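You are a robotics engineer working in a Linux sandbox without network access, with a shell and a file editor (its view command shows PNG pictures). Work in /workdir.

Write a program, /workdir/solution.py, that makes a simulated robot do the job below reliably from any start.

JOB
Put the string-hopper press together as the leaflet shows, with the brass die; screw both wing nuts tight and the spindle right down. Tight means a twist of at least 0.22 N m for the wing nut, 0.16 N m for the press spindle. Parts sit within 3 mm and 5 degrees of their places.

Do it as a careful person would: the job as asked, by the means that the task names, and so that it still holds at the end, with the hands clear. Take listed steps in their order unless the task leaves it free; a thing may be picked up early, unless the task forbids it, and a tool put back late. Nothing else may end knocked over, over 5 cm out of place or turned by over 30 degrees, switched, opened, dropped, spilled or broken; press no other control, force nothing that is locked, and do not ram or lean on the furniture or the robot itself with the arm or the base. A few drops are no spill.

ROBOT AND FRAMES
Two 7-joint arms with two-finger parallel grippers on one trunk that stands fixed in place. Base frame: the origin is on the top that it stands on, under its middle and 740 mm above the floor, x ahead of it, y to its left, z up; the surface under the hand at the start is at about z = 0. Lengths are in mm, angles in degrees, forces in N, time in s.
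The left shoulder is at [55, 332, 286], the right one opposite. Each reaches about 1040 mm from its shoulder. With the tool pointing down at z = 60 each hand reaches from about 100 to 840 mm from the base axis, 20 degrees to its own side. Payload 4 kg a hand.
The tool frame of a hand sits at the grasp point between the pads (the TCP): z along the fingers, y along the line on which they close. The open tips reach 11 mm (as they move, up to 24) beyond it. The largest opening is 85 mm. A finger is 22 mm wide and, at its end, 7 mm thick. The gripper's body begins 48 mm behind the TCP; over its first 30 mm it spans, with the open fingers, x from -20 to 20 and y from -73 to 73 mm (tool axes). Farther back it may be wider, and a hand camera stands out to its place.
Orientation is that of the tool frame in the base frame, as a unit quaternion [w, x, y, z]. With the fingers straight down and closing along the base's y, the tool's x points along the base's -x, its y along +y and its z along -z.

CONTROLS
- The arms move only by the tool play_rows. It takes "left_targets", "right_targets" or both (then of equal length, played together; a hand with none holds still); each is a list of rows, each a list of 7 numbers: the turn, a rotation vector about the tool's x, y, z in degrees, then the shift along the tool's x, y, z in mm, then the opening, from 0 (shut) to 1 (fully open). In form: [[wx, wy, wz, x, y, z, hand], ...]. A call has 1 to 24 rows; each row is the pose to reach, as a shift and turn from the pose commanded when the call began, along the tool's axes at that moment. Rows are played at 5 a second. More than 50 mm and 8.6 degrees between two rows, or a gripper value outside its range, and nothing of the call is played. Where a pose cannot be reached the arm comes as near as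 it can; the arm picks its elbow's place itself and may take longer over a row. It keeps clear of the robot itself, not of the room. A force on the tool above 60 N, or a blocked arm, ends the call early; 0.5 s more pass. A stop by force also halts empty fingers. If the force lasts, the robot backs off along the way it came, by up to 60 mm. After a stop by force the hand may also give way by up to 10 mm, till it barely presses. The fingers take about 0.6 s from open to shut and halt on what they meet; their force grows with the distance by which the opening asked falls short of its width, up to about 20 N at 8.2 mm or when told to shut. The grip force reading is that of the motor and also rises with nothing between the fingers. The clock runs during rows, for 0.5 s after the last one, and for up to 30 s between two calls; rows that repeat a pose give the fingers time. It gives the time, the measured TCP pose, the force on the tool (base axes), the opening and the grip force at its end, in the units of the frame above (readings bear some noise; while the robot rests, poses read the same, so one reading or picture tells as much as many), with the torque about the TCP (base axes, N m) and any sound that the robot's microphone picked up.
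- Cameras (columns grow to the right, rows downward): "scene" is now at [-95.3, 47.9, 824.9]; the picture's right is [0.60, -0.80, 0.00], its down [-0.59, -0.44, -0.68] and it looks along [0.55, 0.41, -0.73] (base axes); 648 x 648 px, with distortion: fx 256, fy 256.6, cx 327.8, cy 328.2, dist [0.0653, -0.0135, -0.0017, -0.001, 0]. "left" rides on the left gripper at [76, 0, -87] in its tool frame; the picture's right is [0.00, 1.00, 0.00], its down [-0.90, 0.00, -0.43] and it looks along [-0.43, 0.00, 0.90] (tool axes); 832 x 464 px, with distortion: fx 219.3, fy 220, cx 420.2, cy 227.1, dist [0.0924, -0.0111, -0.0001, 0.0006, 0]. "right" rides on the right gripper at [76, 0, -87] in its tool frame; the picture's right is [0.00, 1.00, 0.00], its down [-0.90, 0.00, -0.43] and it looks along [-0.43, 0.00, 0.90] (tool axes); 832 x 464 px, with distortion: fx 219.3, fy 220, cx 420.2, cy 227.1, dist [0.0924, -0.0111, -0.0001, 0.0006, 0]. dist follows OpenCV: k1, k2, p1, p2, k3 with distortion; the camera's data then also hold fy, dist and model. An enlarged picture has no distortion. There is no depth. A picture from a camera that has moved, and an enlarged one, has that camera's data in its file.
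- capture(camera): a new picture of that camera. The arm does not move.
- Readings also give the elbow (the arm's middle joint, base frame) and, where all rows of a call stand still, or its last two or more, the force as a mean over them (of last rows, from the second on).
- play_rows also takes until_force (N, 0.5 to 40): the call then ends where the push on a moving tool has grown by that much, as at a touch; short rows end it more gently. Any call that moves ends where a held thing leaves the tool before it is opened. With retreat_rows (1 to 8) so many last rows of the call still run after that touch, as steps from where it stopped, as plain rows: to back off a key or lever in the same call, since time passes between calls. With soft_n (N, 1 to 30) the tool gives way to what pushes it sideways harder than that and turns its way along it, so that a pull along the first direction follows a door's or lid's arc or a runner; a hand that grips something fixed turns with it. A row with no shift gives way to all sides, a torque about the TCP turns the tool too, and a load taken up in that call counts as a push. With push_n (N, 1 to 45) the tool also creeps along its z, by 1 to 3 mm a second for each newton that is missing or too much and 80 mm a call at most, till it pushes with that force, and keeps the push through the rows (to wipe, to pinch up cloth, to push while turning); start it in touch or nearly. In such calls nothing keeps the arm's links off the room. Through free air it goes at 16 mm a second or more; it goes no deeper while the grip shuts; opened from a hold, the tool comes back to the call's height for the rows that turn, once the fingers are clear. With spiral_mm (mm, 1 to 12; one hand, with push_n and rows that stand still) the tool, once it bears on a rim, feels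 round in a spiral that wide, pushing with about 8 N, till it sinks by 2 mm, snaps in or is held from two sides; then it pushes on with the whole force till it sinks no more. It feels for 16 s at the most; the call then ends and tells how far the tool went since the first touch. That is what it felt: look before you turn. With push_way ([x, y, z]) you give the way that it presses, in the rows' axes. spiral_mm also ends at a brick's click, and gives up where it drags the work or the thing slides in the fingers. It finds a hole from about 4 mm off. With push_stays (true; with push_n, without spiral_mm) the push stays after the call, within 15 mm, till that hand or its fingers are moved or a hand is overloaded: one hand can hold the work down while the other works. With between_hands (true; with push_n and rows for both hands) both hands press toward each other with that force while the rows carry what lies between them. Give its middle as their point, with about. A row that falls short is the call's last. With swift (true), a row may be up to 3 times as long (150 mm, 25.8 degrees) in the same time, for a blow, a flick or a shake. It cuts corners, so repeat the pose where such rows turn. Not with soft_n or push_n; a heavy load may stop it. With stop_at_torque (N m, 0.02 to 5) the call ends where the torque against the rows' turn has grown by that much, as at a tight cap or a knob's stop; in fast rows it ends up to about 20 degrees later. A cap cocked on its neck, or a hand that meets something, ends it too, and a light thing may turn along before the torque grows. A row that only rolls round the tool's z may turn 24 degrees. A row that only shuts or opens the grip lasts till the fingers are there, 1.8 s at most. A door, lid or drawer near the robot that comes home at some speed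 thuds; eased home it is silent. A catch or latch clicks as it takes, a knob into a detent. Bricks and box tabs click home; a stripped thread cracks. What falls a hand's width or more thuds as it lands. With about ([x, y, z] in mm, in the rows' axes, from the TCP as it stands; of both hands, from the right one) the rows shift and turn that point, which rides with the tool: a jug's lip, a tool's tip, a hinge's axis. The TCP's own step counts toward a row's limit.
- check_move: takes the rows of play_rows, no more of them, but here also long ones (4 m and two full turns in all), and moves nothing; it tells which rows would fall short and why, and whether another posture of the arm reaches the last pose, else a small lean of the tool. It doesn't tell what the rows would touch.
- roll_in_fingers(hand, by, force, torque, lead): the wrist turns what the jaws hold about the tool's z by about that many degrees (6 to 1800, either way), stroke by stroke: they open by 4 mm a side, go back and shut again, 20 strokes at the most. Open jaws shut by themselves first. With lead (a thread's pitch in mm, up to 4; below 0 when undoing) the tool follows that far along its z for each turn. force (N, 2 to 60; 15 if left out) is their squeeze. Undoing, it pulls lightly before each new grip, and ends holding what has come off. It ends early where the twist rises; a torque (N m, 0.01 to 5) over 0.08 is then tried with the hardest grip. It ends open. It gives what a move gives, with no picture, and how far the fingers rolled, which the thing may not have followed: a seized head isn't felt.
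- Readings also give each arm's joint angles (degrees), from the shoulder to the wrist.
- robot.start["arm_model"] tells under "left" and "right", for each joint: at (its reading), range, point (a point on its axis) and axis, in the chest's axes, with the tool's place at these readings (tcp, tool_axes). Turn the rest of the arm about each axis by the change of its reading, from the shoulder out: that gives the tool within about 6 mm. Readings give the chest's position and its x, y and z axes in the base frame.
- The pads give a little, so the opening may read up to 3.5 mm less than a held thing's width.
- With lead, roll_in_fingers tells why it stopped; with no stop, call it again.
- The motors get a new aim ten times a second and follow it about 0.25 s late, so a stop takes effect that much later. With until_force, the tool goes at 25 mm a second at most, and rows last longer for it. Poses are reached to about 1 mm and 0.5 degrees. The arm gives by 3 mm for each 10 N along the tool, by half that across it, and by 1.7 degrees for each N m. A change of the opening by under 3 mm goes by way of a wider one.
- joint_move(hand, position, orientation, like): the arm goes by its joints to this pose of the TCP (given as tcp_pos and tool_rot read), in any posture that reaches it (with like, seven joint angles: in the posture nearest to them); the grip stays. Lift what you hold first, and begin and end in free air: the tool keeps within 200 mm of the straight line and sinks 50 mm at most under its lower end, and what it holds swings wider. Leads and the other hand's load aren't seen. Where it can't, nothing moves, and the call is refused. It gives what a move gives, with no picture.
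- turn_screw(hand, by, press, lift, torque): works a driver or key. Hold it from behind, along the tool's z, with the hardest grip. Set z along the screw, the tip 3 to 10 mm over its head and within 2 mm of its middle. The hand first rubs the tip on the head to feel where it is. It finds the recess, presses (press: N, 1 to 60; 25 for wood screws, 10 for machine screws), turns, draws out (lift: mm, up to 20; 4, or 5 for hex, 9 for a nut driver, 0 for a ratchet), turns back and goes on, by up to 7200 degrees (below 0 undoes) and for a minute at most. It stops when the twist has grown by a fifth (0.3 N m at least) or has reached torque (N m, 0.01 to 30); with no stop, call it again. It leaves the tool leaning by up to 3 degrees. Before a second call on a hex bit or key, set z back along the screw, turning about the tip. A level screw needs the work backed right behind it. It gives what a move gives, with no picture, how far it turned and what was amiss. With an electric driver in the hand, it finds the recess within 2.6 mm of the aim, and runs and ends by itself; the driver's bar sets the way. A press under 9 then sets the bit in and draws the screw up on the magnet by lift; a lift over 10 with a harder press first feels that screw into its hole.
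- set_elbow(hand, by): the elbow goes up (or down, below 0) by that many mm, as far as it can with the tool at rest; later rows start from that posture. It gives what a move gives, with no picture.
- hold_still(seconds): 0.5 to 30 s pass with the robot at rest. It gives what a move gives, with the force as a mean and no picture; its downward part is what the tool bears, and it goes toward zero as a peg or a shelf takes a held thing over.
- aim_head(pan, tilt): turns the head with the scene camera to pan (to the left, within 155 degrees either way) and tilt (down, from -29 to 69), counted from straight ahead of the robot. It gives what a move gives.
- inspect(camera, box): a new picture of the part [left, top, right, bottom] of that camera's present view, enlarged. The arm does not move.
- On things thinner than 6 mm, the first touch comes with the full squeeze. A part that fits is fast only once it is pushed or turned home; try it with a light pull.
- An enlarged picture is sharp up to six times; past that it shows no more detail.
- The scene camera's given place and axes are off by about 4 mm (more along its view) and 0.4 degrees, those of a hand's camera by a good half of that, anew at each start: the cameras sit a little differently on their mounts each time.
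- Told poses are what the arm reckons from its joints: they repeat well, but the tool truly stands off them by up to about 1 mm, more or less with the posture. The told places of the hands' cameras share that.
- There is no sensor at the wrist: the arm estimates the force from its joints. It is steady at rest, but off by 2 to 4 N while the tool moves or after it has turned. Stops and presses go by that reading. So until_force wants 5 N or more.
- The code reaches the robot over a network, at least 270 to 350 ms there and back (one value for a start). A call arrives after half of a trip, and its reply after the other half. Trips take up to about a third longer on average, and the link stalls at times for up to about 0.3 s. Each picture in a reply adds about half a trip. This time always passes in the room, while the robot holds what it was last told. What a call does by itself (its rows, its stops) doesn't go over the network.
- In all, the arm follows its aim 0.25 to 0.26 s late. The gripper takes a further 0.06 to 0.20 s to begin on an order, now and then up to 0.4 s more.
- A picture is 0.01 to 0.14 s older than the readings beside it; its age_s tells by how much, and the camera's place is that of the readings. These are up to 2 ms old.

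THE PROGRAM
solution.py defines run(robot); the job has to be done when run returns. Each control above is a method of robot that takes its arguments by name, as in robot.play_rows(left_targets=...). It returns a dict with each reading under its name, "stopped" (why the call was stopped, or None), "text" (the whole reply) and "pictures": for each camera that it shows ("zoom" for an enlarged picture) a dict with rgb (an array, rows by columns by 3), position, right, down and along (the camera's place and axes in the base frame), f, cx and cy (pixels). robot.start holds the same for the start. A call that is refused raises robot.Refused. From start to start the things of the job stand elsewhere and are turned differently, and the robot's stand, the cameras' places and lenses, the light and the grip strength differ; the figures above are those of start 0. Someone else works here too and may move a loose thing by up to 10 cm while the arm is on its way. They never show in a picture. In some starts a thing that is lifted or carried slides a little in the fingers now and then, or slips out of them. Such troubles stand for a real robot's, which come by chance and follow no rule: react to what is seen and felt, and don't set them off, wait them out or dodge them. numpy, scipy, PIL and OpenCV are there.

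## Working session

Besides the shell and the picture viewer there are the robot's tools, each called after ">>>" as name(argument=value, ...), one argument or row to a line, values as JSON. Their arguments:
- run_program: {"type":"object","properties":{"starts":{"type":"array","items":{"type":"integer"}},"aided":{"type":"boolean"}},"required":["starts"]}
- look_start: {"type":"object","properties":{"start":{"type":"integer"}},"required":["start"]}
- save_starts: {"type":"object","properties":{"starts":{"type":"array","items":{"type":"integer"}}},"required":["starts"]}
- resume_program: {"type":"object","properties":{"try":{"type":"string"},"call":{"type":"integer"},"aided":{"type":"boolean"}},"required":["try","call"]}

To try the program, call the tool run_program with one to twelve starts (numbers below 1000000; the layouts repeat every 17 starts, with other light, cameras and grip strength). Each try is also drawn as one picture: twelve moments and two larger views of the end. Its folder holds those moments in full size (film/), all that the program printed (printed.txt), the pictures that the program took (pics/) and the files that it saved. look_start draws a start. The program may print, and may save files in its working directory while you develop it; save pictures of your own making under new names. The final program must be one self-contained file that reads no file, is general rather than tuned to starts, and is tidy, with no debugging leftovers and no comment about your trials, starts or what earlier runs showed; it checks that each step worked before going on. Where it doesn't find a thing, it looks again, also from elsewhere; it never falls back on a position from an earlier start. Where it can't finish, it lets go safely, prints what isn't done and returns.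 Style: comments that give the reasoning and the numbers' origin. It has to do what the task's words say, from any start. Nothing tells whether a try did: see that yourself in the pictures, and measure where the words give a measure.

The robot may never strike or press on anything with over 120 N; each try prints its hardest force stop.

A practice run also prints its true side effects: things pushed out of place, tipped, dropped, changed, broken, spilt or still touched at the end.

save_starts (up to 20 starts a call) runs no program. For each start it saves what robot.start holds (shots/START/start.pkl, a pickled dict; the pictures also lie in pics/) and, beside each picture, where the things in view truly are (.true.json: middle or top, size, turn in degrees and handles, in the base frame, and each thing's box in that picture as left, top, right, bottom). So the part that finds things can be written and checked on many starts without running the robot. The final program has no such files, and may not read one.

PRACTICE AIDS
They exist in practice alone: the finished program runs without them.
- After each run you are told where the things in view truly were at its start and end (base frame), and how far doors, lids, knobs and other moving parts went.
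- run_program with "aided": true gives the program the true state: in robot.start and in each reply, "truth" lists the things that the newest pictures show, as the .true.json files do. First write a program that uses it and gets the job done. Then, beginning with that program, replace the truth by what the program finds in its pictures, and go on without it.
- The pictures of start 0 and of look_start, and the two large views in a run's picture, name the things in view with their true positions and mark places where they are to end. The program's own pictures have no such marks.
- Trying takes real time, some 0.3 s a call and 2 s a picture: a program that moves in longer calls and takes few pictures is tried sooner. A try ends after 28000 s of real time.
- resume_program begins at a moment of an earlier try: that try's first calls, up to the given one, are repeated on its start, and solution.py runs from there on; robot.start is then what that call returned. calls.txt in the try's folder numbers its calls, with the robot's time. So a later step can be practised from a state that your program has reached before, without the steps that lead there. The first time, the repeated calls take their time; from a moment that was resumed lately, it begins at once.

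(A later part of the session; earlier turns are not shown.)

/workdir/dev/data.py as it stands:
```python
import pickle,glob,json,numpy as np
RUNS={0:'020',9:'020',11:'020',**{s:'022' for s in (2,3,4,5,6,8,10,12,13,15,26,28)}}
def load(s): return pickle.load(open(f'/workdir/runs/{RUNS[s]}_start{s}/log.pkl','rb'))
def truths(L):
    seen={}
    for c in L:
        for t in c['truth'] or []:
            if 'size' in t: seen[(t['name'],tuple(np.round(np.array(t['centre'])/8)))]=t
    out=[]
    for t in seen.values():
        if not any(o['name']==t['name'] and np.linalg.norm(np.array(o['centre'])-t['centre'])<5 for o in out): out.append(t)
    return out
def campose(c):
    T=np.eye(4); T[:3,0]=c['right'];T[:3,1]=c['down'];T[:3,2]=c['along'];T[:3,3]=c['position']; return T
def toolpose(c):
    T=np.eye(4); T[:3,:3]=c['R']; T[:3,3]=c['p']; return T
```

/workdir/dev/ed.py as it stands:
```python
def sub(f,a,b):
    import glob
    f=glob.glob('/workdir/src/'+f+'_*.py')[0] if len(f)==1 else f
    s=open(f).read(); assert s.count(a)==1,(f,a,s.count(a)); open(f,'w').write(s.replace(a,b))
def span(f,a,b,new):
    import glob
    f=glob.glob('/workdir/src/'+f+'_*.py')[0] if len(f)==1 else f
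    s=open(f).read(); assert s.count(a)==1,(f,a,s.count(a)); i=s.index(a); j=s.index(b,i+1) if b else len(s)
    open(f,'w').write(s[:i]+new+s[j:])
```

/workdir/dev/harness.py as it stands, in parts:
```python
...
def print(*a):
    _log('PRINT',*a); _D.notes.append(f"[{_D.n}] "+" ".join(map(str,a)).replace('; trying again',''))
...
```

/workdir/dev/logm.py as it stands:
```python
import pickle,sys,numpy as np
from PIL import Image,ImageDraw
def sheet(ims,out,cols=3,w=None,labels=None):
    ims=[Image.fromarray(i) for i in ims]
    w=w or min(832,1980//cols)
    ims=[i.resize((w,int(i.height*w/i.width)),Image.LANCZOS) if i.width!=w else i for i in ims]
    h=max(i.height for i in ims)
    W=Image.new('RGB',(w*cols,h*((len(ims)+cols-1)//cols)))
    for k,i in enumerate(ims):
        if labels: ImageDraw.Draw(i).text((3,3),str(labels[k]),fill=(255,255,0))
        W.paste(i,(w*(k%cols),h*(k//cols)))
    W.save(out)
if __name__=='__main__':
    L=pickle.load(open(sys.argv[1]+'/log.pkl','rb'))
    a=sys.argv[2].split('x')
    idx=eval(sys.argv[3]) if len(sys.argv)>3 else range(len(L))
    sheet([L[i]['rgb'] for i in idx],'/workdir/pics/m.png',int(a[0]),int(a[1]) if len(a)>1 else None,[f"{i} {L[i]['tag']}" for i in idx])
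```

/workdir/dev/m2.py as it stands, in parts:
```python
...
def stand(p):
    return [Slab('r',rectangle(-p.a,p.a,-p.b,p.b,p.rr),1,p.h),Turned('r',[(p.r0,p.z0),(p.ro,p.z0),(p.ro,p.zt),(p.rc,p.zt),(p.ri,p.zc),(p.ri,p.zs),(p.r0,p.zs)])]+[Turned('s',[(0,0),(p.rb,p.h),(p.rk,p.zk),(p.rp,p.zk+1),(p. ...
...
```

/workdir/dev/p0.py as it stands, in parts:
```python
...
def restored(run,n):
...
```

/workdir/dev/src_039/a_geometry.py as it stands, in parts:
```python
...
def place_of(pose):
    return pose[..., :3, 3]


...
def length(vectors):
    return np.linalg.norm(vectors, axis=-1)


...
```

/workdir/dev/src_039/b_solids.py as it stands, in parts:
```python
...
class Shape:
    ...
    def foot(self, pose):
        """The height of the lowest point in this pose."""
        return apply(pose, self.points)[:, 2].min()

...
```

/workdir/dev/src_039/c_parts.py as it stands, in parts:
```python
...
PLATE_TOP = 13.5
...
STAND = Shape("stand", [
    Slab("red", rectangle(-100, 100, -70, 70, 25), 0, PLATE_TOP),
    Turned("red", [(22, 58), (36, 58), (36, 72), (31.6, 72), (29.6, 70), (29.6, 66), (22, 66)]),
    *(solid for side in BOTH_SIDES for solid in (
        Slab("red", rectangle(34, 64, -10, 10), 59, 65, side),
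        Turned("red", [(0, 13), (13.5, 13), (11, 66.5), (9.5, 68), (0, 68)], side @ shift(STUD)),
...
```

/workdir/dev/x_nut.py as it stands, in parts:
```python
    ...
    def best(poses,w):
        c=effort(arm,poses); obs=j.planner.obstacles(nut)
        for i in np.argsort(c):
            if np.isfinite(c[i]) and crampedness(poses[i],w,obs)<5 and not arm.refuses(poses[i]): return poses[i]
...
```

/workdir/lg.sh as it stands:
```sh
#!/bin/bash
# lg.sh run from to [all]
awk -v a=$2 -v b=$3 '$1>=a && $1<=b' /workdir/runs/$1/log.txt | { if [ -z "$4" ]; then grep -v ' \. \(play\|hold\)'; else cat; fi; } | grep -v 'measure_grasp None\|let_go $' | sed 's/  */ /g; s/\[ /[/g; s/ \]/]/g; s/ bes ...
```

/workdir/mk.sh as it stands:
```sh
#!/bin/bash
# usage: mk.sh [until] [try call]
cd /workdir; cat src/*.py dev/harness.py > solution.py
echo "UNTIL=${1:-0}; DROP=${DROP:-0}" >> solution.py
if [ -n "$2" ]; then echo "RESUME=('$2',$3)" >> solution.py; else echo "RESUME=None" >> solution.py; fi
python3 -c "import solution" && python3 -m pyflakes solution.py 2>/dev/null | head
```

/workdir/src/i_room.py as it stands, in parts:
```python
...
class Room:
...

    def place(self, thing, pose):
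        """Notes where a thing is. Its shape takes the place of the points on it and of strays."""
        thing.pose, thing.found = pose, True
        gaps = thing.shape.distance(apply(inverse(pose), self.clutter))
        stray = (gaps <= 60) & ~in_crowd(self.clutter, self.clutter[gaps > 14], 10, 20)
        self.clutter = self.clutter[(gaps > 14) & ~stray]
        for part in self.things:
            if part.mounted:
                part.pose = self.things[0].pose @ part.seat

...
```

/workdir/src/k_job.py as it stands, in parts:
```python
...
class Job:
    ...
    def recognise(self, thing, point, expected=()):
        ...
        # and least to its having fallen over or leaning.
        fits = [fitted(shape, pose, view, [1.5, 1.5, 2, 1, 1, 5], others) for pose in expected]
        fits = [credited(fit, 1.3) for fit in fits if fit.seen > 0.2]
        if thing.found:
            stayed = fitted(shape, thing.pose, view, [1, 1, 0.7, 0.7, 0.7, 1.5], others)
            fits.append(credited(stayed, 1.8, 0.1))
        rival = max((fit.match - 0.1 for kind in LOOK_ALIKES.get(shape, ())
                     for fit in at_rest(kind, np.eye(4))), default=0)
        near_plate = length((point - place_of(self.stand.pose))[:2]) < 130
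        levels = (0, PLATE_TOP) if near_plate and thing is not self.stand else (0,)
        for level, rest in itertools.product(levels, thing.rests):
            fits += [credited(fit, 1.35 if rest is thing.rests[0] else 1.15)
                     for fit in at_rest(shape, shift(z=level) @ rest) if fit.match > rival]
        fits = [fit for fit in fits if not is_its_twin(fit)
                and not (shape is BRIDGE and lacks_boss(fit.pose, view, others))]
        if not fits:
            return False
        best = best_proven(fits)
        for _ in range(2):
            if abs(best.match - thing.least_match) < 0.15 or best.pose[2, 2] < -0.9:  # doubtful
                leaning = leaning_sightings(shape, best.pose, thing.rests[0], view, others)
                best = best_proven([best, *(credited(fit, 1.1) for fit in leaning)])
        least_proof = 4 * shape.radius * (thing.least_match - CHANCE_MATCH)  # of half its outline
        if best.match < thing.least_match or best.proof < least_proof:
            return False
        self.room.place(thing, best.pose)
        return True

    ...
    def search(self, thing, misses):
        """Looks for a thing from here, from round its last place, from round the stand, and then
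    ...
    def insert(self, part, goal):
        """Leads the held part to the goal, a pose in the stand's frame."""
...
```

```bash
cd /workdir/dev; cat > b4.py <<'EOF'
from p0 import *
import re
for run,h in (('043_start307',(318,325)),('043_start309',(283,361)),('043_start310',(155,-55)),('042_start306',(347,303)),('042_start312',(318,325)),('043_start302',(283,361))):
    m=re.search(r'checkpoint (\d+)',open(f'/workdir/runs/{run}/log.txt').read())
    rb,TH,arms,room,pl=restored(run,int(m.group(1)))
    o=[]
    for d in ((0,0),(40,0),(-40,0),(0,40),(0,-40)):
        z=room.clutter[length(room.clutter[:,:2]-h-d)<50,2]; o.append(f'{len(z)}:{np.percentile(z,[50,70,85]).round().astype(int)}')
    print(run,*o)
z=room.clutter[length(room.clutter[:,:2]-(554,810))<50,2]; print('cup',len(z),np.percentile(z,[50,70,85]))
EOF
python3 b4.py; cd ..; ./lg.sh 043_start307 395 470 | grep "checkpoint\|-> wing" | cut -c1-150 | head -8
```

```text
043_start307 145:[52 53 54] 71:[52 53 54] 74:[52 53 54] 88:[51 53 55] 68:[52 53 54]
043_start309 206:[51 53 54] 115:[51 52 54] 103:[52 53 54] 107:[52 53 55] 104:[51 52 54]
043_start310 163:[54 55 56] 78:[54 56 58] 107:[53 54 55] 98:[54 55 57] 87:[53 54 56]
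042_start306 94:[52 53 57] 65:[51 53 54] 32:[52 54 57] 66:[51 53 55] 37:[52 54 57]
042_start312 155:[53 54 56] 88:[53 55 56] 67:[53 55 56] 81:[54 55 57] 79:[52 54 55]
043_start302 179:[52 54 56] 97:[52 53 55] 86:[53 55 56] 91:[54 55 56] 92:[52 53 55]
cup 63 [25.5 27.8 30.1]
 396 677.9 put wing nut checkpoint 396
 409 696.5 recognise -> wing nut False [346.2 345.4 1.] h7.1 l0.3 m0.08 s1.00 p-38 n1 | true [305. 332. 64.] y-161.0 t0 err [41.2 13.4 -50.6]
 411 696.5 recognise -> wing nut False [243.5 332.8 17.] h40.5 l124.6 m0.35 s1.00 p23 n18 | true [305. 332. 64.] y-161.0 t0 err [-54.3 -6.4 -54.]
 412 696.5 recognise -> wing nut False [242.8 332.6 16.4] h40.9 l124.6 m0.37 s1.00 p27 n18 | true [305. 332. 64.] y-161.0 t0 err [-55. -6.6 -54.6]
 413 696.5 recognise -> wing nut False [241.6 316.1 0.] h10.9 l0.0 m0.24 s1.00 p-3 n18 | true [305. 332. 64.] y-161.0 t0 err [-63.4 -15.9 -51.7]
 419 708.5 recognise -> wing nut False [348.6 350.2 -0.4] h-5.0 l0.2 m0.06 s1.00 p-44 n1 | true [305. 332. 64.] y-161.0 t0 err [43.6 18.2 -52.1]
 421 708.5 recognise -> wing nut False [288.1 328.4 2.1] h-161.2 l3.3 m0.36 s1.00 p24 n24 | true [305. 332. 64.] y-161.0 t0 err [-16.3 -3.9 -49.6]
 422 708.5 recognise -> wing nut False [270.9 845.2 0.] h15.0 l0.0 m0.00 s0.00 p0 n18 | true [354. 654. 197.] y83.0 t0 err [-83.1 191.2 -184.7]
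```

```bash
cd /workdir; python3 - <<'EOF'
import sys; sys.path.insert(0,'dev')
from ed import *
sub('k','''        near_plate = length((point - place_of(self.stand.pose))[:2]) < 130
        levels = (0, PLATE_TOP) if near_plate and thing is not self.stand else (0,)
        for level, rest in itertools.product(levels, thing.rests):
''','''        for level, rest in itertools.product(self.room.levels(thing, point), thing.rests):
''')
sub('i','''    def place(self, thing, pose):''','''    def levels(self, thing, point):
        """The heights at which the thing may rest near the point: on the table, on the stand's
        plate or, if it has gone missing, on the flat top of what else stands there."""
        yield 0
        if thing.shape is not STAND and length((point - place_of(self.things[0].pose))[:2]) < 130:
            yield PLATE_TOP
        tops = self.clutter[length((self.clutter - point)[:, :2]) < 50, 2]
        flat = len(tops) > 30 and np.ptp(np.percentile(tops, [40, 80])) < 8
        if flat and thing.pose is not None and not thing.found:
            yield np.median(tops)

    def place(self, thing, pose):''')
EOF
cat src/*.py | awk 'length>100'; cat dev/r1.py | cut -c1-200; ./mk.sh 0 043_start307 396
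```

```text
# replay of all logged recognise calls: r1.py GLOB [name] ; prints those that changed or are wrong
exec(open('/workdir/dev/p0.py').read())
import re,types
TN={v.name:k for k,v in SH.items()}
TH=things_in_order()
def replay(d,only=None,calls=None):
    L=open(d+'/log.txt').read().split('\n'); holds={int(l.split()[0]) for l in L if ' . hold' in l}
    want={}
    for l in L:
        m=re.match(r' *(\d+) +[\d.]+ +recognise -> (.*?) (True|False)',l)
        if m and (not only or m[2] in only) and (not calls or int(m[1]) in calls): want[int(m[1])]=(m[2],m[3]=='True')
    for x in records(d.split('/')[-1]):
        if x[0]!='view' or x[1] not in want: continue
        name,was=want[x[1]]; v=mkview(x)
        for t,s in zip(TH,v.state['things']): vars(t).update(s)
        j=Job.__new__(Job); j.things,j.stand=TH,TH[0]; j.room=Room(TH,[[55,332,286],[55,-332,286]])
        class A:
            settle=staticmethod(lambda:None)
        j.arm=A(); j.cameras={j.arm:types.SimpleNamespace(close_up=lambda *a:v)}
        ray=v.pose[:3,2] if abs(v.lens[0,2]-v.rgb.shape[1]/2)<2 else v.rays(np.array(v.rgb.shape[1::-1])/2.)
        c=[t for t in TH if t.name==name and not t.mounted]
        look=x[1]-1 in holds
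        if look: thing=min([t for t in c if t.pose is not None],key=lambda t:angle_between(place_of(t.pose)-v.eye,ray))
        else: thing=next(t for t in c if not t.found)
        h=apply(thing.rests[0],coloured_middle(thing.shape))[2]; point=v.eye+ray*(h-v.eye[2])/ray[2]
        r=j.look_at(thing) if look else j.recognise(thing,point)
        err=None; v.tilt=0
        if r:
            ts=[t for t in v.truth if t['name']==TN[name]]; m=apply(thing.pose,thing.shape.middle)
            if ts: t=min(ts,key=lambda t:length(m-t['centre'])); err=m-t['centre']; v.tilt=t['tilt']
        yield x[1],name,look,was,r,err,thing,v
if __name__=='__main__':
    n=0
    for d in sorted(glob.glob('/workdir/runs/'+sys.argv[1])):
        for c,name,look,was,r,err,thing,v in replay(d,sys.argv[2].split(',') if len(sys.argv)>2 else None,eval(sys.argv[3]) if len(sys.argv)>3 else None):
            n+=1
            if r!=was or (r and (err is None or length(err)>3 or abs(v.tilt-angle_between(thing.pose[:3,2],Z))>6)): print(d[-11:],c,name,'look' if look else 'scan',was,'->',r,*((err,v.tilt,round(angle
    print(n,'calls')
```

>>> resume_program(
  try="043_start307",
  call=404,
  aided=true,
)

```text
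start 307: the program ran to its end; ended at 1248 s after 224 calls; force stops 0; side effects: press barrel was dropped, not set down; press die was dropped, not set down; picture: runs/044_start307/film.png
truly, at the start (base frame, mm): press stand middle [332.0, 585.0, 97.0], turned 72.0 degrees; brass die middle [448.0, 735.0, 8.0], turned -45.0 degrees; press barrel middle [589.0, 630.0, 28.0], turned -105.0 degrees; wooden piston middle [528.0, 685.0, 36.0], turned -20.0 degrees; press bridge middle [493.0, 443.0, 11.0], turned 160.0 degrees; wing nut middle [217.0, 342.0, 12.0], turned -23.0 degrees; wing nut middle [379.0, 376.0, 12.0], turned -35.0 degrees; press spindle middle [392.0, 224.0, 13.0], turned -124.0 degrees; leaflet middle [253.0, -124.0, 133.0], turned -135.0 degrees; brown mailer left lid wing middle [184.0, 137.0, 2.0], turned to 0.0 degrees (shut 90.0, open 0.0); brown mailer tuck flap middle [166.0, 4.0, 2.0], turned to -0.0 degrees (shut 90.0, open 0.0); leaflet middle [601.0, 240.0, 133.0], turned -131.0 degrees; spindle holder middle [318.0, 325.0, 26.0], turned -135.0 degrees; brown mailer lid middle [108.0, 62.0, 2.0], turned to -0.0 degrees (shut 90.0, open 0.0); brown mailer left back ear middle [129.0, 206.0, 2.0], turned to 0.0 degrees (shut 90.0, open 0.0); brown mailer back wall middle [48.0, 122.0, 2.0], turned to -0.0 degrees (shut 90.0, open 0.0)
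truly, at the end (base frame, mm): press stand middle [332.0, 585.0, 97.0], turned 72.0 degrees; brass die middle [332.0, 585.0, 74.0], turned -62.0 degrees; press barrel middle [332.0, 585.0, 97.0], turned 125.0 degrees; wooden piston middle [332.0, 585.0, 105.0], turned 53.0 degrees; press bridge middle [333.0, 586.0, 180.0], turned -108.0 degrees; wing nut middle [310.0, 516.0, 197.0], turned 98.0 degrees; wing nut middle [354.0, 653.0, 197.0], turned 84.0 degrees; press spindle middle [333.0, 586.0, 188.0], turned -95.0 degrees; leaflet middle [253.0, -124.0, 133.0], turned -135.0 degrees; spindle holder middle [318.0, 325.0, 26.0], turned -135.0 degrees
truly, parts that move: brown mailer left lid wing turns from 90 (shut) to 0 (open) degrees: 0 at the start, 0 to 0 on the way, 0 at the end; brown mailer tuck flap turns from 90 (shut) to 0 (open) degrees: -0 at the start, -0 to -0 on the way, -0 at the end; brown mailer lid turns from 90 (shut) to 0 (open) degrees: -0 at the start, -0 to -0 on the way, -0 at the end; brown mailer left back ear turns from 90 (shut) to 0 (open) degrees: 0 at the start, 0 to 0 on the way, 0 at the end; brown mailer back wall turns from 90 (shut) to 0 (open) degrees: -0 at the start, -0 to -0 on the way, -0 at the end; brown mailer left inner wall turns from 90 (shut) to 0 (open) degrees: 0 at the start, 0 to 0 on the way, 0 at the end; brown mailer left front ear turns from 90 (shut) to 0 (open) degrees: -0 at the start, -0 to -0 on the way, -0 at the end; brown mailer left wall top turns from 90 (shut) to 0 (open) degrees: 0 at the start, 0 to 0 on the way, 0 at the end
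[620] The press is put together and tight. cpu 34 mem 150
```

```bash
cd /workdir; python3 - <<'EOF'
import sys; sys.path.insert(0,'dev')
from ed import *
sub('dev/r1.py','''        if x[0]!='view' or x[1] not in want: continue
''','''        if x[0]=='state': clutter=x[2]['room']['clutter']
        if x[0]!='view' or x[1] not in want: continue
''')
sub('dev/r1.py','''    want={}
''','''    want={}; clutter=np.zeros((0,3))
''')
sub('dev/r1.py','''        class A:''','''        j.room.clutter=clutter
        class A:''')
EOF
(timeout 560 python3 dev/r1.py '043_start30[027]' "barrel,wing nut" > /tmp/a.txt 2>&1 &  timeout 560 python3 dev/r1.py '04[23]_start[23][61]*' "brass die,wing nut,piston,barrel" > /tmp/b.txt 2>&1; wait); grep -h "False -> True\|True -> False\|calls\|Error" /tmp/a.txt /tmp/b.txt | cut -c1-110 | awk '{print}' | head -40
```

```text
43_start307 412 wing nut scan False -> True [ 0.7 -0.8  0.3] 0 0
43_start307 421 wing nut scan False -> True [ 0.9 -1.   0.3] 0 0
43_start307 432 wing nut scan False -> True [ 0.7 -1.  -0.9] 0 0
43_start307 444 wing nut scan False -> True [ 1.5 -0.7 -0. ] 0 0
43_start307 459 wing nut scan False -> True [ 0.9 -0.3  0.3] 0 0
43_start307 492 wing nut scan False -> True [ 0.8 -0.2  0.6] 0 0
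43_start307 494 wing nut scan False -> True [0.8 0.  1. ] 0 0
43_start307 504 wing nut scan False -> True [ 2.3 -0.4  0.5] 0 0
43_start307 529 wing nut scan False -> True [0.3 0.1 0.3] 0 0
43_start307 541 wing nut scan False -> True [ 1.3 -0.9  0.5] 0 0
43_start307 568 wing nut scan False -> True [ 0.8 -0.6  0.3] 0 0
43_start307 572 wing nut scan False -> True [ 0.9 -0.6 -0. ] 0 0
43_start307 580 wing nut scan False -> True [ 0.5 -0.9  0.1] 0 0
43_start307 589 wing nut scan False -> True [ 0.3 -0.2 -0.8] 0 0
43_start307 591 wing nut scan False -> True [ 0.5 -0.4 -0.3] 0 0
43_start307 592 wing nut scan False -> True [ 0.3 -0.2 -0.8] 0 0
43_start307 600 wing nut scan False -> True [ 0.7 -0.6  0.1] 0 0
43_start307 607 wing nut look False -> True [ 0.7 -0.3 -0.3] 0 0
43_start307 609 wing nut scan False -> True [ 0.5 -0.3  0.1] 0 0
43_start307 612 wing nut scan False -> True [ 0.5 -0.3  0.1] 0 0
43_start307 619 wing nut scan False -> True [ 0.8 -0.9  0.4] 0 0
43_start307 622 wing nut scan False -> True [ 0.8 -0.9  0.2] 0 0
43_start307 651 wing nut scan False -> True [ 0.7 -0.6  0.3] 0 0
43_start307 653 wing nut scan False -> True [ 0.7 -0.6  0.2] 0 0
43_start307 663 wing nut scan False -> True [ 0.6 -0.1 -0.9] 0 0
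43_start307 665 wing nut scan False -> True [ 0.5 -0.  -1. ] 0 0
43_start307 716 wing nut scan False -> True [ 0.9 -0.7  0. ] 0 0
43_start307 718 wing nut scan False -> True [ 0.8 -0.5 -0.6] 0 0
43_start307 727 wing nut scan False -> True [ 1.1 -0.5 -0. ] 0 0
289 calls
043_start26 398 brass die look True -> False
272 calls
```

```bash
cd /workdir; ./lg.sh 043_start26 109 400 | grep "brass die" | grep "h8[45]" | awk '{print $1, $13, $14}' | tr '\n' '|'; echo; cp src/k_job.py /tmp/k_job.py; python3 - <<'EOF'
import sys; sys.path.insert(0,'dev')
from ed import *
sub('k','''            if abs(best.match - thing.least_match) < 0.15 or best.pose[2, 2] < -0.9:  # doubtful
''','''            doubt = 0.3 if shape.foot(best.pose) > 60 else 0.15  # on the press it may sit on a rim
            if -doubt < best.match - thing.least_match < 0.15 or best.pose[2, 2] < -0.9:
''')
EOF
timeout 560 python3 dev/r1.py '043_start26' "brass die" "range(109,400)" | cut -c1-100
```

```text
126 m0.37 s0.87|150 m0.38 s0.89|209 m0.00 s0.00|222 m0.35 s0.90|258 m0.36 s0.91|286 m0.39 s0.26|316 m0.36 s0.27|334 m0.40 s0.47|398 m0.92 s0.77|
043_start26 114 brass die look False -> True [-1.1  0.  -0.8] 12 12
043_start26 126 brass die look False -> True [-0.4  0.3 -0.8] 12 12
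043_start26 150 brass die look False -> True [-0.8  0.5 -0.9] 12 12
043_start26 162 brass die look False -> True [-1.6 -0.3 -1.7] 12 12
043_start26 222 brass die look False -> True [-0.9  0.4 -0.8] 12 12
043_start26 258 brass die look False -> True [-0.7  0.7 -0.8] 12 12
043_start26 345 brass die look False -> True [-0.2 -0.4 -0.4] 12 13
110 calls
```

```bash
cd /workdir; sed -i "s/        name,was=want\[x\[1\]\]; v=mkview(x)/        name,was=want[x[1]]\n        if os.environ.get('LF') and (was or x[1]-1 not in holds): continue\n        v=mkview(x)/" dev/r1.py; export LF=1; (timeout 570 python3 dev/r1.py '03[0-36]_*' "brass die,barrel,piston,bridge,wing nut,spindle" > /tmp/a.txt 2>&1 &  timeout 570 python3 dev/r1.py '04[023]_*' "barrel,piston,bridge,wing nut,spindle" > /tmp/b.txt 2>&1; wait); cat /tmp/a.txt /tmp/b.txt | cut -c1-110 | tail -20; ./mk.sh
```

```text
Traceback (most recent call last):
  File "/workdir/dev/r1.py", line 39, in <module>
    for c,name,look,was,r,err,thing,v in replay(d,sys.argv[2].split(',') if len(sys.argv)>2 else None,eval(sys
                                         ~~~~~~^^^^^^^^^^^^^^^^^^^^^^^^^^^^^^^^^^^^^^^^^^^^^^^^^^^^^^^^^^^^^^^
  File "/workdir/dev/r1.py", line 7, in replay
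    L=open(d+'/log.txt').read().split('\n'); holds={int(l.split()[0]) for l in L if ' . hold' in l}
      ~~~~^^^^^^^^^^^^^^
FileNotFoundError: [Errno 2] No such file or directory: '/workdir/runs/030_start3/log.txt'
43_start307 607 wing nut look False -> True [ 0.7 -0.3 -0.3] 0 0
131 calls
```

```bash
cd /workdir; export LF=1; (timeout 570 python3 dev/r1.py '033_*' "brass die,barrel,piston,bridge,wing nut,spindle" > /tmp/a.txt 2>&1 &  timeout 570 python3 dev/r1.py '03[69]_*' "brass die,barrel,piston,bridge,wing nut,spindle" > /tmp/b.txt 2>&1; wait); cat /tmp/a.txt /tmp/b.txt | cut -c1-110 | tail -24
```

```text
36_start114 235 piston look False -> True [ 1.6  0.5 -5.2] 84 83
36_start114 463 bridge look False -> True [ 0.1  0.3 -1.3] 90 90
36_start114 475 bridge look False -> True [ 1.2 -2.2  8.3] 90 85
36_start114 487 bridge look False -> True [-0.2 -0.3 -1.1] 90 89
36_start114 499 bridge look False -> True [0.4 0.2 0.3] 90 89
36_start114 522 bridge look False -> True [ 1.5 -0.8 -1.8] 90 90
36_start114 546 bridge look False -> True [-1.3  1.2 -3.2] 90 89
36_start114 559 bridge look False -> True [ 0.9 -1.3 -1.5] 90 89
36_start114 637 bridge look False -> True [0.5 0.4 0.1] 90 90
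36_start114 649 bridge look False -> True [ 0.1 -0.4 -0.6] 90 89
36_start114 679 bridge look False -> True [ 0.7 -0.2 -0.4] 90 90
36_start114 691 bridge look False -> True [ 0.3 -0.6 -0.7] 90 90
36_start114 721 bridge look False -> True [ 0.1 -0.4 -0.6] 90 89
36_start114 809 bridge look False -> True [ 0.7 -0.4 -0.7] 90 90
36_start114 889 bridge look False -> True [-0.4 -0.4 -0.9] 90 90
36_start114 897 bridge look False -> True [-0.6 -0.4 -1.2] 90 90
36_start114 931 bridge look False -> True [ 0.  -0.1 -0.5] 90 90
36_start114 1014 bridge look False -> True [-0.2 -0.4 -0.9] 90 90
36_start114 1026 bridge look False -> True [0.6 0.2 0.3] 90 90
36_start114 1038 bridge look False -> True [-0.2 -0.1 -0.4] 90 90
36_start114 1050 bridge look False -> True [ 1.  -0.1 -1.4] 90 90
36_start114 1083 bridge look False -> True [ 1.  -0.3 -0.1] 90 90
39_start114 1079 spindle look False -> True [-0.1 -0.5 -1.3] 96 95
73 calls
```

```bash
cd /workdir; cat /tmp/a.txt | cut -c1-100 | tail -5; cat src/*.py | awk 'length>100'; DROP=0.6 ./mk.sh; cp -r src dev/src_045
```

```text
033_start53 442 bridge look False -> True [-1.  -0.1 -1.6] 0 0
033_start53 454 bridge look False -> True [-0.3  0.1 -1.1] 0 0
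033_start59 270 bridge look False -> True [ 0.6 -0.7 -1. ] 0 0
033_start61 597 spindle look False -> True [ 1.9 -0.4 -0.6] 0 0
37 calls
```

>>> run_program(
  starts=[21,300,302,304,308,309],
  aided=true,
)

```text
start 21: the program ran to its end; ended at 2467 s after 2156 calls; force stops 0; side effects: none; picture: runs/045_start21/film.png
truly, at the start (base frame, mm): press stand middle [235.0, -215.0, 97.0], turned 89.0 degrees; brass die middle [370.0, -481.0, 8.0], turned 74.0 degrees; press barrel middle [388.0, -172.0, 28.0], turned -55.0 degrees; press bridge middle [81.0, -189.0, 11.0], turned -124.0 degrees; wing nut middle [398.0, -54.0, 12.0], turned 22.0 degrees; wing nut middle [328.0, -32.0, 12.0], turned 178.0 degrees; press spindle middle [253.0, 18.0, 12.0], turned 158.0 degrees; oil cup middle [368.0, -569.0, 14.0], turned 65.0 degrees; oil cup middle [369.0, -659.0, 14.0], turned 100.0 degrees; oil cup middle [290.0, -653.0, 14.0], turned 90.0 degrees; oil cup middle [282.0, -564.0, 14.0], turned 120.0 degrees; oil cup middle [212.0, -649.0, 14.0], turned 75.0 degrees; lamp foot middle [255.0, -800.0, 115.0], turned 90.0 degrees; small bead middle [125.0, -680.0, 7.0], turned 90.0 degrees; brown mailer left inner wall middle [290.0, 86.0, 2.0], turned to -0.0 degrees (shut 90.0, open 0.0); brown mailer left front ear middle [376.0, 163.0, 2.0], turned to -0.0 degrees (shut 90.0, open 0.0)
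truly, at the end (base frame, mm): press stand middle [235.0, -215.0, 97.0], turned 89.0 degrees; brass die middle [234.0, -216.0, 74.0], turned -170.0 degrees; press barrel middle [234.0, -223.0, 102.0], turned 11.0 degrees; wooden piston middle [183.0, -510.0, 36.0], turned 76.0 degrees; press bridge middle [81.0, -189.0, 11.0], turned -124.0 degrees; wing nut middle [398.0, -54.0, 12.0], turned 22.0 degrees; wing nut middle [328.0, -32.0, 12.0], turned 178.0 degrees; press spindle middle [253.0, 18.0, 12.0], turned 158.0 degrees; oil cup middle [368.0, -569.0, 14.0], turned 65.0 degrees; oil cup middle [282.0, -564.0, 14.0], turned 120.0 degrees; oil cup middle [369.0, -659.0, 14.0], turned 100.0 degrees; lotus knob middle [185.0, -575.0, 27.0], turned -90.0 degrees; oil cup middle [290.0, -653.0, 14.0], turned 90.0 degrees; brown mailer middle [290.0, 280.0, 2.0], turned 90.0 degrees; brown mailer front wall middle [377.0, 280.0, 2.0], turned to -0.0 degrees (shut 90.0, open 0.0); brown mailer right outer wall middle [290.0, 407.0, 2.0], turned to -0.0 degrees (shut 90.0, open 0.0)
truly, parts that move: brown mailer left inner wall turns from 90 (shut) to 0 (open) degrees: -0 at the start, -0 to -0 on the way, -0 at the end; brown mailer left front ear turns from 90 (shut) to 0 (open) degrees: -0 at the start, -0 to -0 on the way, -0 at the end; brown mailer front wall turns from 90 (shut) to 0 (open) degrees: -0 at the start, -0 to -0 on the way, -0 at the end; brown mailer right outer wall turns from 90 (shut) to 0 (open) degrees: -0 at the start, -0 to -0 on the way, -0 at the end; brown mailer right front ear turns from 90 (shut) to 0 (open) degrees: -0 at the start, -0 to -0 on the way, -0 at the end; brown mailer right wall top turns from 90 (shut) to 0 (open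) degrees: -0 at the start, -0 to -0 on the way, -0 at the end; brown mailer back wall turns from 90 (shut) to 0 (open) degrees: -0 at the start, -0 to -0 on the way, -0 at the end; brown mailer right back ear turns from 90 (shut) to 0 (open) degrees: 0 at the start, 0 to 0 on the way, 0 at the end
hands find no way to move it | [1172] barrel: the hands find no way to move it | [1216] barrel: the hands find no way to move it | [1238] barrel: the hands find no way to move it | [1253] barrel: the hands find no way to move it | [1258] barrel: the hands find no way to move it | [1361] barrel: the hands find no way to move it | [1363] barrel: the hands find no way to move it | [1460] barrel: the hands find no way to move it | [1545] barrel: the hands find no way to move it | [1626] barrel: the hands find no way to move it | [1704] barrel: the hands find no way to move it | [1772] barrel: the hands find no way to move it | [1833] barrel: the hands find no way to move it | [1870] barrel: the hands find no way to move it | [1899] barrel: the hands find no way to move it | [2154] Stopped: the barrel is nowhere to be seen | [2156] Not done: barrel, piston, bridge, wing nut, wing nut, spindle cpu 531 mem 185

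start 300: the program ran to its end; ended at 1870 s after 708 calls; force stops 0; side effects: none; picture: runs/045_start300/film.png
truly, at the start (base frame, mm): press stand middle [398.0, 497.0, 97.0], turned 59.0 degrees; brass die middle [335.0, 708.0, 8.0], turned 60.0 degrees; press barrel middle [430.0, 744.0, 28.0], turned 134.0 degrees; wooden piston middle [255.0, 638.0, 36.0], turned -110.0 degrees; press bridge middle [463.0, 370.0, 11.0], turned 41.0 degrees; wing nut middle [225.0, 556.0, 12.0], turned -143.0 degrees; wing nut middle [185.0, 433.0, 12.0], turned 24.0 degrees; press spindle middle [247.0, 411.0, 35.0], turned 52.0 degrees; leaflet middle [218.0, -91.0, 133.0], turned -135.0 degrees; brown mailer tuck flap middle [130.0, 39.0, 2.0], turned to -0.0 degrees (shut 90.0, open 0.0); brown mailer left lid wing middle [149.0, 172.0, 2.0], turned to 0.0 degrees (shut 90.0, open 0.0); leaflet middle [608.0, 310.0, 133.0], turned -134.0 degrees; spindle holder middle [284.0, 360.0, 26.0], turned -135.0 degrees
truly, at the end (base frame, mm): press stand middle [398.0, 498.0, 97.0], turned 60.0 degrees; brass die middle [397.0, 498.0, 74.0], turned -62.0 degrees; press barrel middle [396.0, 497.0, 97.0], turned 143.0 degrees; wooden piston middle [396.0, 498.0, 105.0], turned 158.0 degrees; press bridge middle [398.0, 497.0, 180.0], turned -121.0 degrees; wing nut middle [223.0, 561.0, 12.0], turned -123.0 degrees; wing nut middle [219.0, 536.0, 12.0], turned 58.0 degrees; press spindle middle [247.0, 411.0, 35.0], turned 52.0 degrees; spindle holder middle [284.0, 360.0, 26.0], turned -135.0 degrees; leaflet middle [608.0, 310.0, 133.0], turned -134.0 degrees; leaflet middle [218.0, -91.0, 133.0], turned -135.0 degrees; brown mailer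 left inner wall middle [88.0, 356.0, 2.0], turned to 0.0 degrees (shut 90.0, open 0.0)
truly, parts that move: brown mailer tuck flap turns from 90 (shut) to 0 (open) degrees: -0 at the start, -0 to -0 on the way, -0 at the end; brown mailer left lid wing turns from 90 (shut) to 0 (open) degrees: 0 at the start, 0 to 0 on the way, 0 at the end; brown mailer left inner wall turns from 90 (shut) to 0 (open) degrees: 0 at the start, 0 to 0 on the way, 0 at the end; brown mailer left wall top turns from 90 (shut) to 0 (open) degrees: 0 at the start, 0 to 0 on the way, 0 at the end; brown mailer left front ear turns from 90 (shut) to 0 (open) degrees: -0 at the start, -0 to -0 on the way, -0 at the end; brown mailer left outer wall turns from 90 (shut) to 0 (open) degrees: -0 at the start, -0 to -0 on the way, -0 at the end; brown mailer left back ear turns from 90 (shut) to 0 (open) degrees: 0 at the start, 0 to 0 on the way, 0 at the end; brown mailer front wall turns from 90 (shut) to 0 (open) degrees: 0 at the start, 0 to 0 on the way, 0 at the end
he hands find no way to move it | [593] wing nut: the hands find no way to move it | [598] wing nut: the hands find no way to move it | [604] wing nut: the hands find no way to move it | [610] wing nut: the hands find no way to move it | [617] wing nut: the hands find no way to move it | [623] wing nut: the hands find no way to move it | [629] wing nut: the hands find no way to move it | [648] wing nut: the hands find no way to move it | [653] wing nut: the hands find no way to move it | [659] wing nut: the hands find no way to move it | [665] wing nut: the hands find no way to move it | [693] wing nut: the hands find no way to move it | [695] wing nut: the hands find no way to move it | [700] wing nut: the hands find no way to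 move it | [705] wing nut: the hands find no way to move it | [705] Stopped: the wing nut would not go into its place | [708] Not done: wing nut, wing nut, spindle cpu 1846 mem 262

start 302: the program ran to its end; ended at 2185 s after 1189 calls; force stops 0; side effects: none; picture: runs/045_start302/film.png
truly, at the start (base frame, mm): press stand middle [372.0, 546.0, 97.0], turned -143.0 degrees; brass die middle [157.0, 502.0, 8.0], turned -7.0 degrees; press barrel middle [381.0, 787.0, 28.0], turned 99.0 degrees; wooden piston middle [657.0, 645.0, 36.0], turned 139.0 degrees; press bridge middle [494.0, 468.0, 11.0], turned -141.0 degrees; wing nut middle [182.0, 366.0, 12.0], turned 64.0 degrees; wing nut middle [222.0, 433.0, 12.0], turned 169.0 degrees; press spindle middle [398.0, 322.0, 13.0], turned -42.0 degrees; leaflet middle [218.0, -91.0, 133.0], turned -135.0 degrees; spindle holder middle [283.0, 361.0, 26.0], turned -135.0 degrees; leaflet middle [622.0, 308.0, 133.0], turned -133.0 degrees; star die middle [591.0, 583.0, 8.0], turned 45.0 degrees; brown mailer tuck flap middle [130.0, 39.0, 2.0], turned to -0.0 degrees (shut 90.0, open 0.0); brown mailer left lid wing middle [149.0, 172.0, 2.0], turned to 0.0 degrees (shut 90.0, open 0.0); brown mailer left inner wall middle [88.0, 356.0, 2.0], turned to 0.0 degrees (shut 90.0, open 0.0)
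truly, at the end (base frame, mm): press stand middle [372.0, 546.0, 97.0], turned -143.0 degrees; brass die middle [372.0, 545.0, 74.0], turned 113.0 degrees; press barrel middle [372.0, 545.0, 97.0], turned 149.0 degrees; wooden piston middle [372.0, 546.0, 105.0], turned 176.0 degrees; press bridge middle [373.0, 546.0, 180.0], turned -143.0 degrees; wing nut middle [315.0, 502.0, 197.0], turned -87.0 degrees; wing nut middle [429.0, 589.0, 197.0], turned -90.0 degrees; press spindle middle [373.0, 546.0, 188.0], turned 51.0 degrees; spindle holder middle [283.0, 361.0, 26.0], turned -135.0 degrees; star die middle [591.0, 583.0, 8.0], turned 45.0 degrees; leaflet middle [218.0, -91.0, 133.0], turned -135.0 degrees; leaflet middle [622.0, 308.0, 133.0], turned -133.0 degrees
truly, parts that move: brown mailer tuck flap turns from 90 (shut) to 0 (open) degrees: -0 at the start, -0 to -0 on the way, -0 at the end; brown mailer left lid wing turns from 90 (shut) to 0 (open) degrees: 0 at the start, 0 to 0 on the way, 0 at the end; brown mailer left inner wall turns from 90 (shut) to 0 (open) degrees: 0 at the start, 0 to 0 on the way, 0 at the end; brown mailer left front ear turns from 90 (shut) to 0 (open) degrees: -0 at the start, -0 to -0 on the way, -0 at the end; brown mailer left outer wall turns from 90 (shut) to 0 (open) degrees: -0 at the start, -0 to -0 on the way, -0 at the end; brown mailer left back ear turns from 90 (shut) to 0 (open) degrees: 0 at the start, 0 to 0 on the way, 0 at the end; brown mailer front wall turns from 90 (shut) to 0 (open) degrees: 0 at the start, 0 to 0 on the way, 0 at the end; brown mailer back wall turns from 90 (shut) to 0 (open) degrees: -0 at the start, -0 to -0 on the way, -0 at the end
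[81] brass die: stopped in row 2 (left hand): the held thing left the tool; the commanded pose is now the measured one | [125] brass die: it is not where it was | [160] brass die: it is not where it was | [288] brass die: it is not where it was | [390] barrel: TESTDROP | [472] bridge: TESTDROP | [526] wing nut: TESTDROP | [720] wing nut: it is not where it was | [786] wing nut: TESTDROP | [843] wing nut: the arm finds no way there | [1069] spindle: TESTDROP | [1189] The press is put together and tight. cpu 426 mem 282

start 304: the program ran to its end; ended at 1206 s after 616 calls; force stops 0; side effects: none; picture: runs/045_start304/film.png
truly, at the start (base frame, mm): press stand middle [368.0, 592.0, 97.0], turned -142.0 degrees; brass die middle [446.0, 740.0, 8.0], turned -55.0 degrees; press barrel middle [193.0, 629.0, 28.0], turned -126.0 degrees; wooden piston middle [408.0, 834.0, 36.0], turned 1.0 degrees; press bridge middle [461.0, 473.0, 11.0], turned 16.0 degrees; wing nut middle [137.0, 420.0, 12.0], turned 98.0 degrees; wing nut middle [227.0, 476.0, 12.0], turned -150.0 degrees; press spindle middle [346.0, 298.0, 13.0], turned 136.0 degrees; leaflet middle [218.0, -91.0, 133.0], turned -135.0 degrees; oil cup middle [496.0, 874.0, 14.0], turned -160.0 degrees; oil cup middle [554.0, 810.0, 14.0], turned -105.0 degrees; brown mailer tuck flap middle [130.0, 39.0, 2.0], turned to -0.0 degrees (shut 90.0, open 0.0); brown mailer left lid wing middle [149.0, 172.0, 2.0], turned to 0.0 degrees (shut 90.0, open 0.0)
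truly, at the end (base frame, mm): press stand middle [369.0, 592.0, 97.0], turned -142.0 degrees; brass die middle [369.0, 592.0, 74.0], turned -31.0 degrees; press barrel middle [368.0, 592.0, 97.0], turned 133.0 degrees; wooden piston middle [369.0, 593.0, 105.0], turned -108.0 degrees; press bridge middle [368.0, 592.0, 180.0], turned 38.0 degrees; wing nut middle [312.0, 547.0, 197.0], turned 94.0 degrees; wing nut middle [425.0, 637.0, 197.0], turned -81.0 degrees; press spindle middle [368.0, 592.0, 188.0], turned -172.0 degrees; spindle holder middle [283.0, 361.0, 26.0], turned -135.0 degrees; star die middle [591.0, 583.0, 8.0], turned 45.0 degrees; leaflet middle [218.0, -91.0, 133.0], turned -135.0 degrees
truly, parts that move: brown mailer tuck flap turns from 90 (shut) to 0 (open) degrees: -0 at the start, -0 to -0 on the way, -0 at the end; brown mailer left lid wing turns from 90 (shut) to 0 (open) degrees: 0 at the start, 0 to 0 on the way, 0 at the end; brown mailer left inner wall turns from 90 (shut) to 0 (open) degrees: 0 at the start, 0 to 0 on the way, 0 at the end; brown mailer left front ear turns from 90 (shut) to 0 (open) degrees: -0 at the start, -0 to -0 on the way, -0 at the end; brown mailer left outer wall turns from 90 (shut) to 0 (open) degrees: -0 at the start, -0 to -0 on the way, -0 at the end; brown mailer left back ear turns from 90 (shut) to 0 (open) degrees: 0 at the start, 0 to 0 on the way, 0 at the end; brown mailer left wall top turns from 90 (shut) to 0 (open) degrees: 0 at the start, 0 to 0 on the way, 0 at the end; brown mailer lid turns from 90 (shut) to 0 (open) degrees: -0 at the start, -0 to -0 on the way, -0 at the end
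[84] brass die: TESTDROP | [134] barrel: TESTDROP | [182] piston: TESTDROP | [272] wing nut: it is not where it was | [616] The press is put together and tight. cpu 123 mem 210

start 308: the program ran to its end; ended at 1407 s after 722 calls; force stops 0; side effects: none; picture: runs/045_start308/film.png
truly, at the start (base frame, mm): press stand middle [407.0, 489.0, 97.0], turned -83.0 degrees; brass die middle [438.0, 776.0, 8.0], turned 157.0 degrees; press barrel middle [509.0, 703.0, 28.0], turned 13.0 degrees; wooden piston middle [538.0, 612.0, 36.0], turned -102.0 degrees; press bridge middle [498.0, 356.0, 11.0], turned 47.0 degrees; wing nut middle [192.0, 515.0, 12.0], turned 9.0 degrees; wing nut middle [241.0, 436.0, 12.0], turned 157.0 degrees; press spindle middle [295.0, 198.0, 13.0], turned 69.0 degrees; leaflet middle [252.0, -122.0, 133.0], turned -136.0 degrees; star die middle [626.0, 548.0, 8.0], turned 45.0 degrees; oil cup middle [589.0, 775.0, 14.0], turned -105.0 degrees; lotus knob middle [665.0, 714.0, 27.0], turned 45.0 degrees; oil cup middle [531.0, 839.0, 14.0], turned -160.0 degrees; brown mailer tuck flap middle [166.0, 4.0, 2.0], turned to -0.0 degrees (shut 90.0, open 0.0); leaflet middle [615.0, 216.0, 133.0], turned -136.0 degrees; brown mailer left lid wing middle [184.0, 137.0, 2.0], turned to 0.0 degrees (shut 90.0, open 0.0)
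truly, at the end (base frame, mm): press stand middle [407.0, 489.0, 97.0], turned -83.0 degrees; brass die middle [407.0, 489.0, 74.0], turned -129.0 degrees; press barrel middle [408.0, 489.0, 97.0], turned 68.0 degrees; wooden piston middle [409.0, 490.0, 105.0], turned -50.0 degrees; press bridge middle [408.0, 489.0, 180.0], turned 97.0 degrees; wing nut middle [415.0, 417.0, 197.0], turned 66.0 degrees; wing nut middle [398.0, 560.0, 197.0], turned -65.0 degrees; press spindle middle [408.0, 489.0, 188.0], turned -7.0 degrees; spindle holder middle [318.0, 325.0, 26.0], turned -135.0 degrees; leaflet middle [252.0, -122.0, 133.0], turned -136.0 degrees; star die middle [626.0, 548.0, 8.0], turned 45.0 degrees; leaflet middle [615.0, 216.0, 133.0], turned -136.0 degrees
truly, parts that move: brown mailer tuck flap turns from 90 (shut) to 0 (open) degrees: -0 at the start, -0 to -0 on the way, 0 at the end; brown mailer left lid wing turns from 90 (shut) to 0 (open) degrees: 0 at the start, 0 to 0 on the way, -0 at the end; brown mailer left inner wall turns from 90 (shut) to 0 (open) degrees: 0 at the start, 0 to 0 on the way, -0 at the end; brown mailer left wall top turns from 90 (shut) to 0 (open) degrees: 0 at the start, 0 to 0 on the way, -0 at the end; brown mailer left front ear turns from 90 (shut) to 0 (open) degrees: -0 at the start, -0 to -0 on the way, 0 at the end; brown mailer left outer wall turns from 90 (shut) to 0 (open) degrees: -0 at the start, -0 to -0 on the way, 0 at the end; brown mailer left back ear turns from 90 (shut) to 0 (open) degrees: 0 at the start, 0 to 0 on the way, 0 at the end; brown mailer back wall turns from 90 (shut) to 0 (open) degrees: -0 at the start, -0 to -0 on the way, 0 at the end
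[78] brass die: stopped in row 7 (left hand): the held thing left the tool; the commanded pose is now the measured one | [128] barrel: stopped in row 7 (left hand): the held thing left the tool; the commanded pose is now the measured one | [181] piston: TESTDROP | [265] wing nut: TESTDROP | [416] wing nut: stopped in row 6 (left hand): the held thing left the tool; the commanded pose is now the measured one | [437] wing nut: stopped in row 2 (left hand): the held thing left the tool; the commanded pose is now the measured one | [537] spindle: it is not where it was | [570] spindle: TESTDROP | [722] The press is put together and tight. cpu 158 mem 195

start 309: the program ran to its end; ended at 1533 s after 806 calls; force stops 0; side effects: press die was dropped, not set down; press bridge was dropped, not set down; picture: runs/045_start309/film.png
truly, at the start (base frame, mm): press stand middle [373.0, 537.0, 97.0], turned -144.0 degrees; brass die middle [288.0, 673.0, 8.0], turned -93.0 degrees; press barrel middle [526.0, 734.0, 28.0], turned 50.0 degrees; wooden piston middle [460.0, 689.0, 36.0], turned -77.0 degrees; press bridge middle [499.0, 469.0, 11.0], turned 52.0 degrees; wing nut middle [169.0, 530.0, 12.0], turned -128.0 degrees; wing nut middle [176.0, 454.0, 12.0], turned -137.0 degrees; press spindle middle [317.0, 251.0, 13.0], turned 44.0 degrees; leaflet middle [218.0, -91.0, 133.0], turned -135.0 degrees; brown mailer tuck flap middle [130.0, 39.0, 2.0], turned to -0.0 degrees (shut 90.0, open 0.0); leaflet middle [595.0, 282.0, 133.0], turned -133.0 degrees; brown mailer left lid wing middle [149.0, 172.0, 2.0], turned to 0.0 degrees (shut 90.0, open 0.0); brown mailer lid middle [72.0, 97.0, 2.0], turned to -0.0 degrees (shut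 90.0, open 0.0); spindle holder middle [283.0, 361.0, 26.0], turned -135.0 degrees
truly, at the end (base frame, mm): press stand middle [373.0, 537.0, 97.0], turned -144.0 degrees; brass die middle [373.0, 537.0, 74.0], turned 172.0 degrees; press barrel middle [373.0, 538.0, 97.0], turned -15.0 degrees; wooden piston middle [372.0, 538.0, 105.0], turned -33.0 degrees; press bridge middle [373.0, 537.0, 180.0], turned 36.0 degrees; wing nut middle [315.0, 494.0, 197.0], turned 94.0 degrees; wing nut middle [431.0, 579.0, 197.0], turned -91.0 degrees; press spindle middle [373.0, 537.0, 188.0], turned 53.0 degrees; spindle holder middle [283.0, 361.0, 26.0], turned -135.0 degrees; star die middle [614.0, 576.0, 8.0], turned 48.0 degrees; leaflet middle [595.0, 282.0, 133.0], turned -133.0 degrees; leaflet middle [218.0, -91.0, 133.0], turned -135.0 degrees
truly, parts that move: brown mailer tuck flap turns from 90 (shut) to 0 (open) degrees: -0 at the start, -0 to -0 on the way, -0 at the end; brown mailer left lid wing turns from 90 (shut) to 0 (open) degrees: 0 at the start, 0 to 0 on the way, 0 at the end; brown mailer lid turns from 90 (shut) to 0 (open) degrees: -0 at the start, -0 to -0 on the way, -0 at the end; brown mailer left inner wall turns from 90 (shut) to 0 (open) degrees: 0 at the start, 0 to 0 on the way, 0 at the end; brown mailer left front ear turns from 90 (shut) to 0 (open) degrees: -0 at the start, -0 to -0 on the way, -0 at the end; brown mailer left outer wall turns from 90 (shut) to 0 (open) degrees: -0 at the start, -0 to -0 on the way, -0 at the end; brown mailer left wall top turns from 90 (shut) to 0 (open) degrees: 0 at the start, 0 to 0 on the way, 0 at the end; brown mailer left back ear turns from 90 (shut) to 0 (open) degrees: 0 at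 the start, 0 to 0 on the way, 0 at the end
[91] brass die: TESTDROP | [146] barrel: TESTDROP | [215] piston: TESTDROP | [313] bridge: TESTDROP | [332] bridge: it is not where it was | [361] bridge: it has shifted in the fingers | [373] bridge: the stand is not where it was | [378] bridge: stopped in row 6 (left hand): the held thing left the tool; the commanded pose is now the measured one | [392] bridge: the hands find no way to move it | [398] bridge: the hands find no way to move it | [404] bridge: the hands find no way to move it | [686] spindle: it is not where it was | [806] The press is put together and tight. cpu 188 mem 192
```

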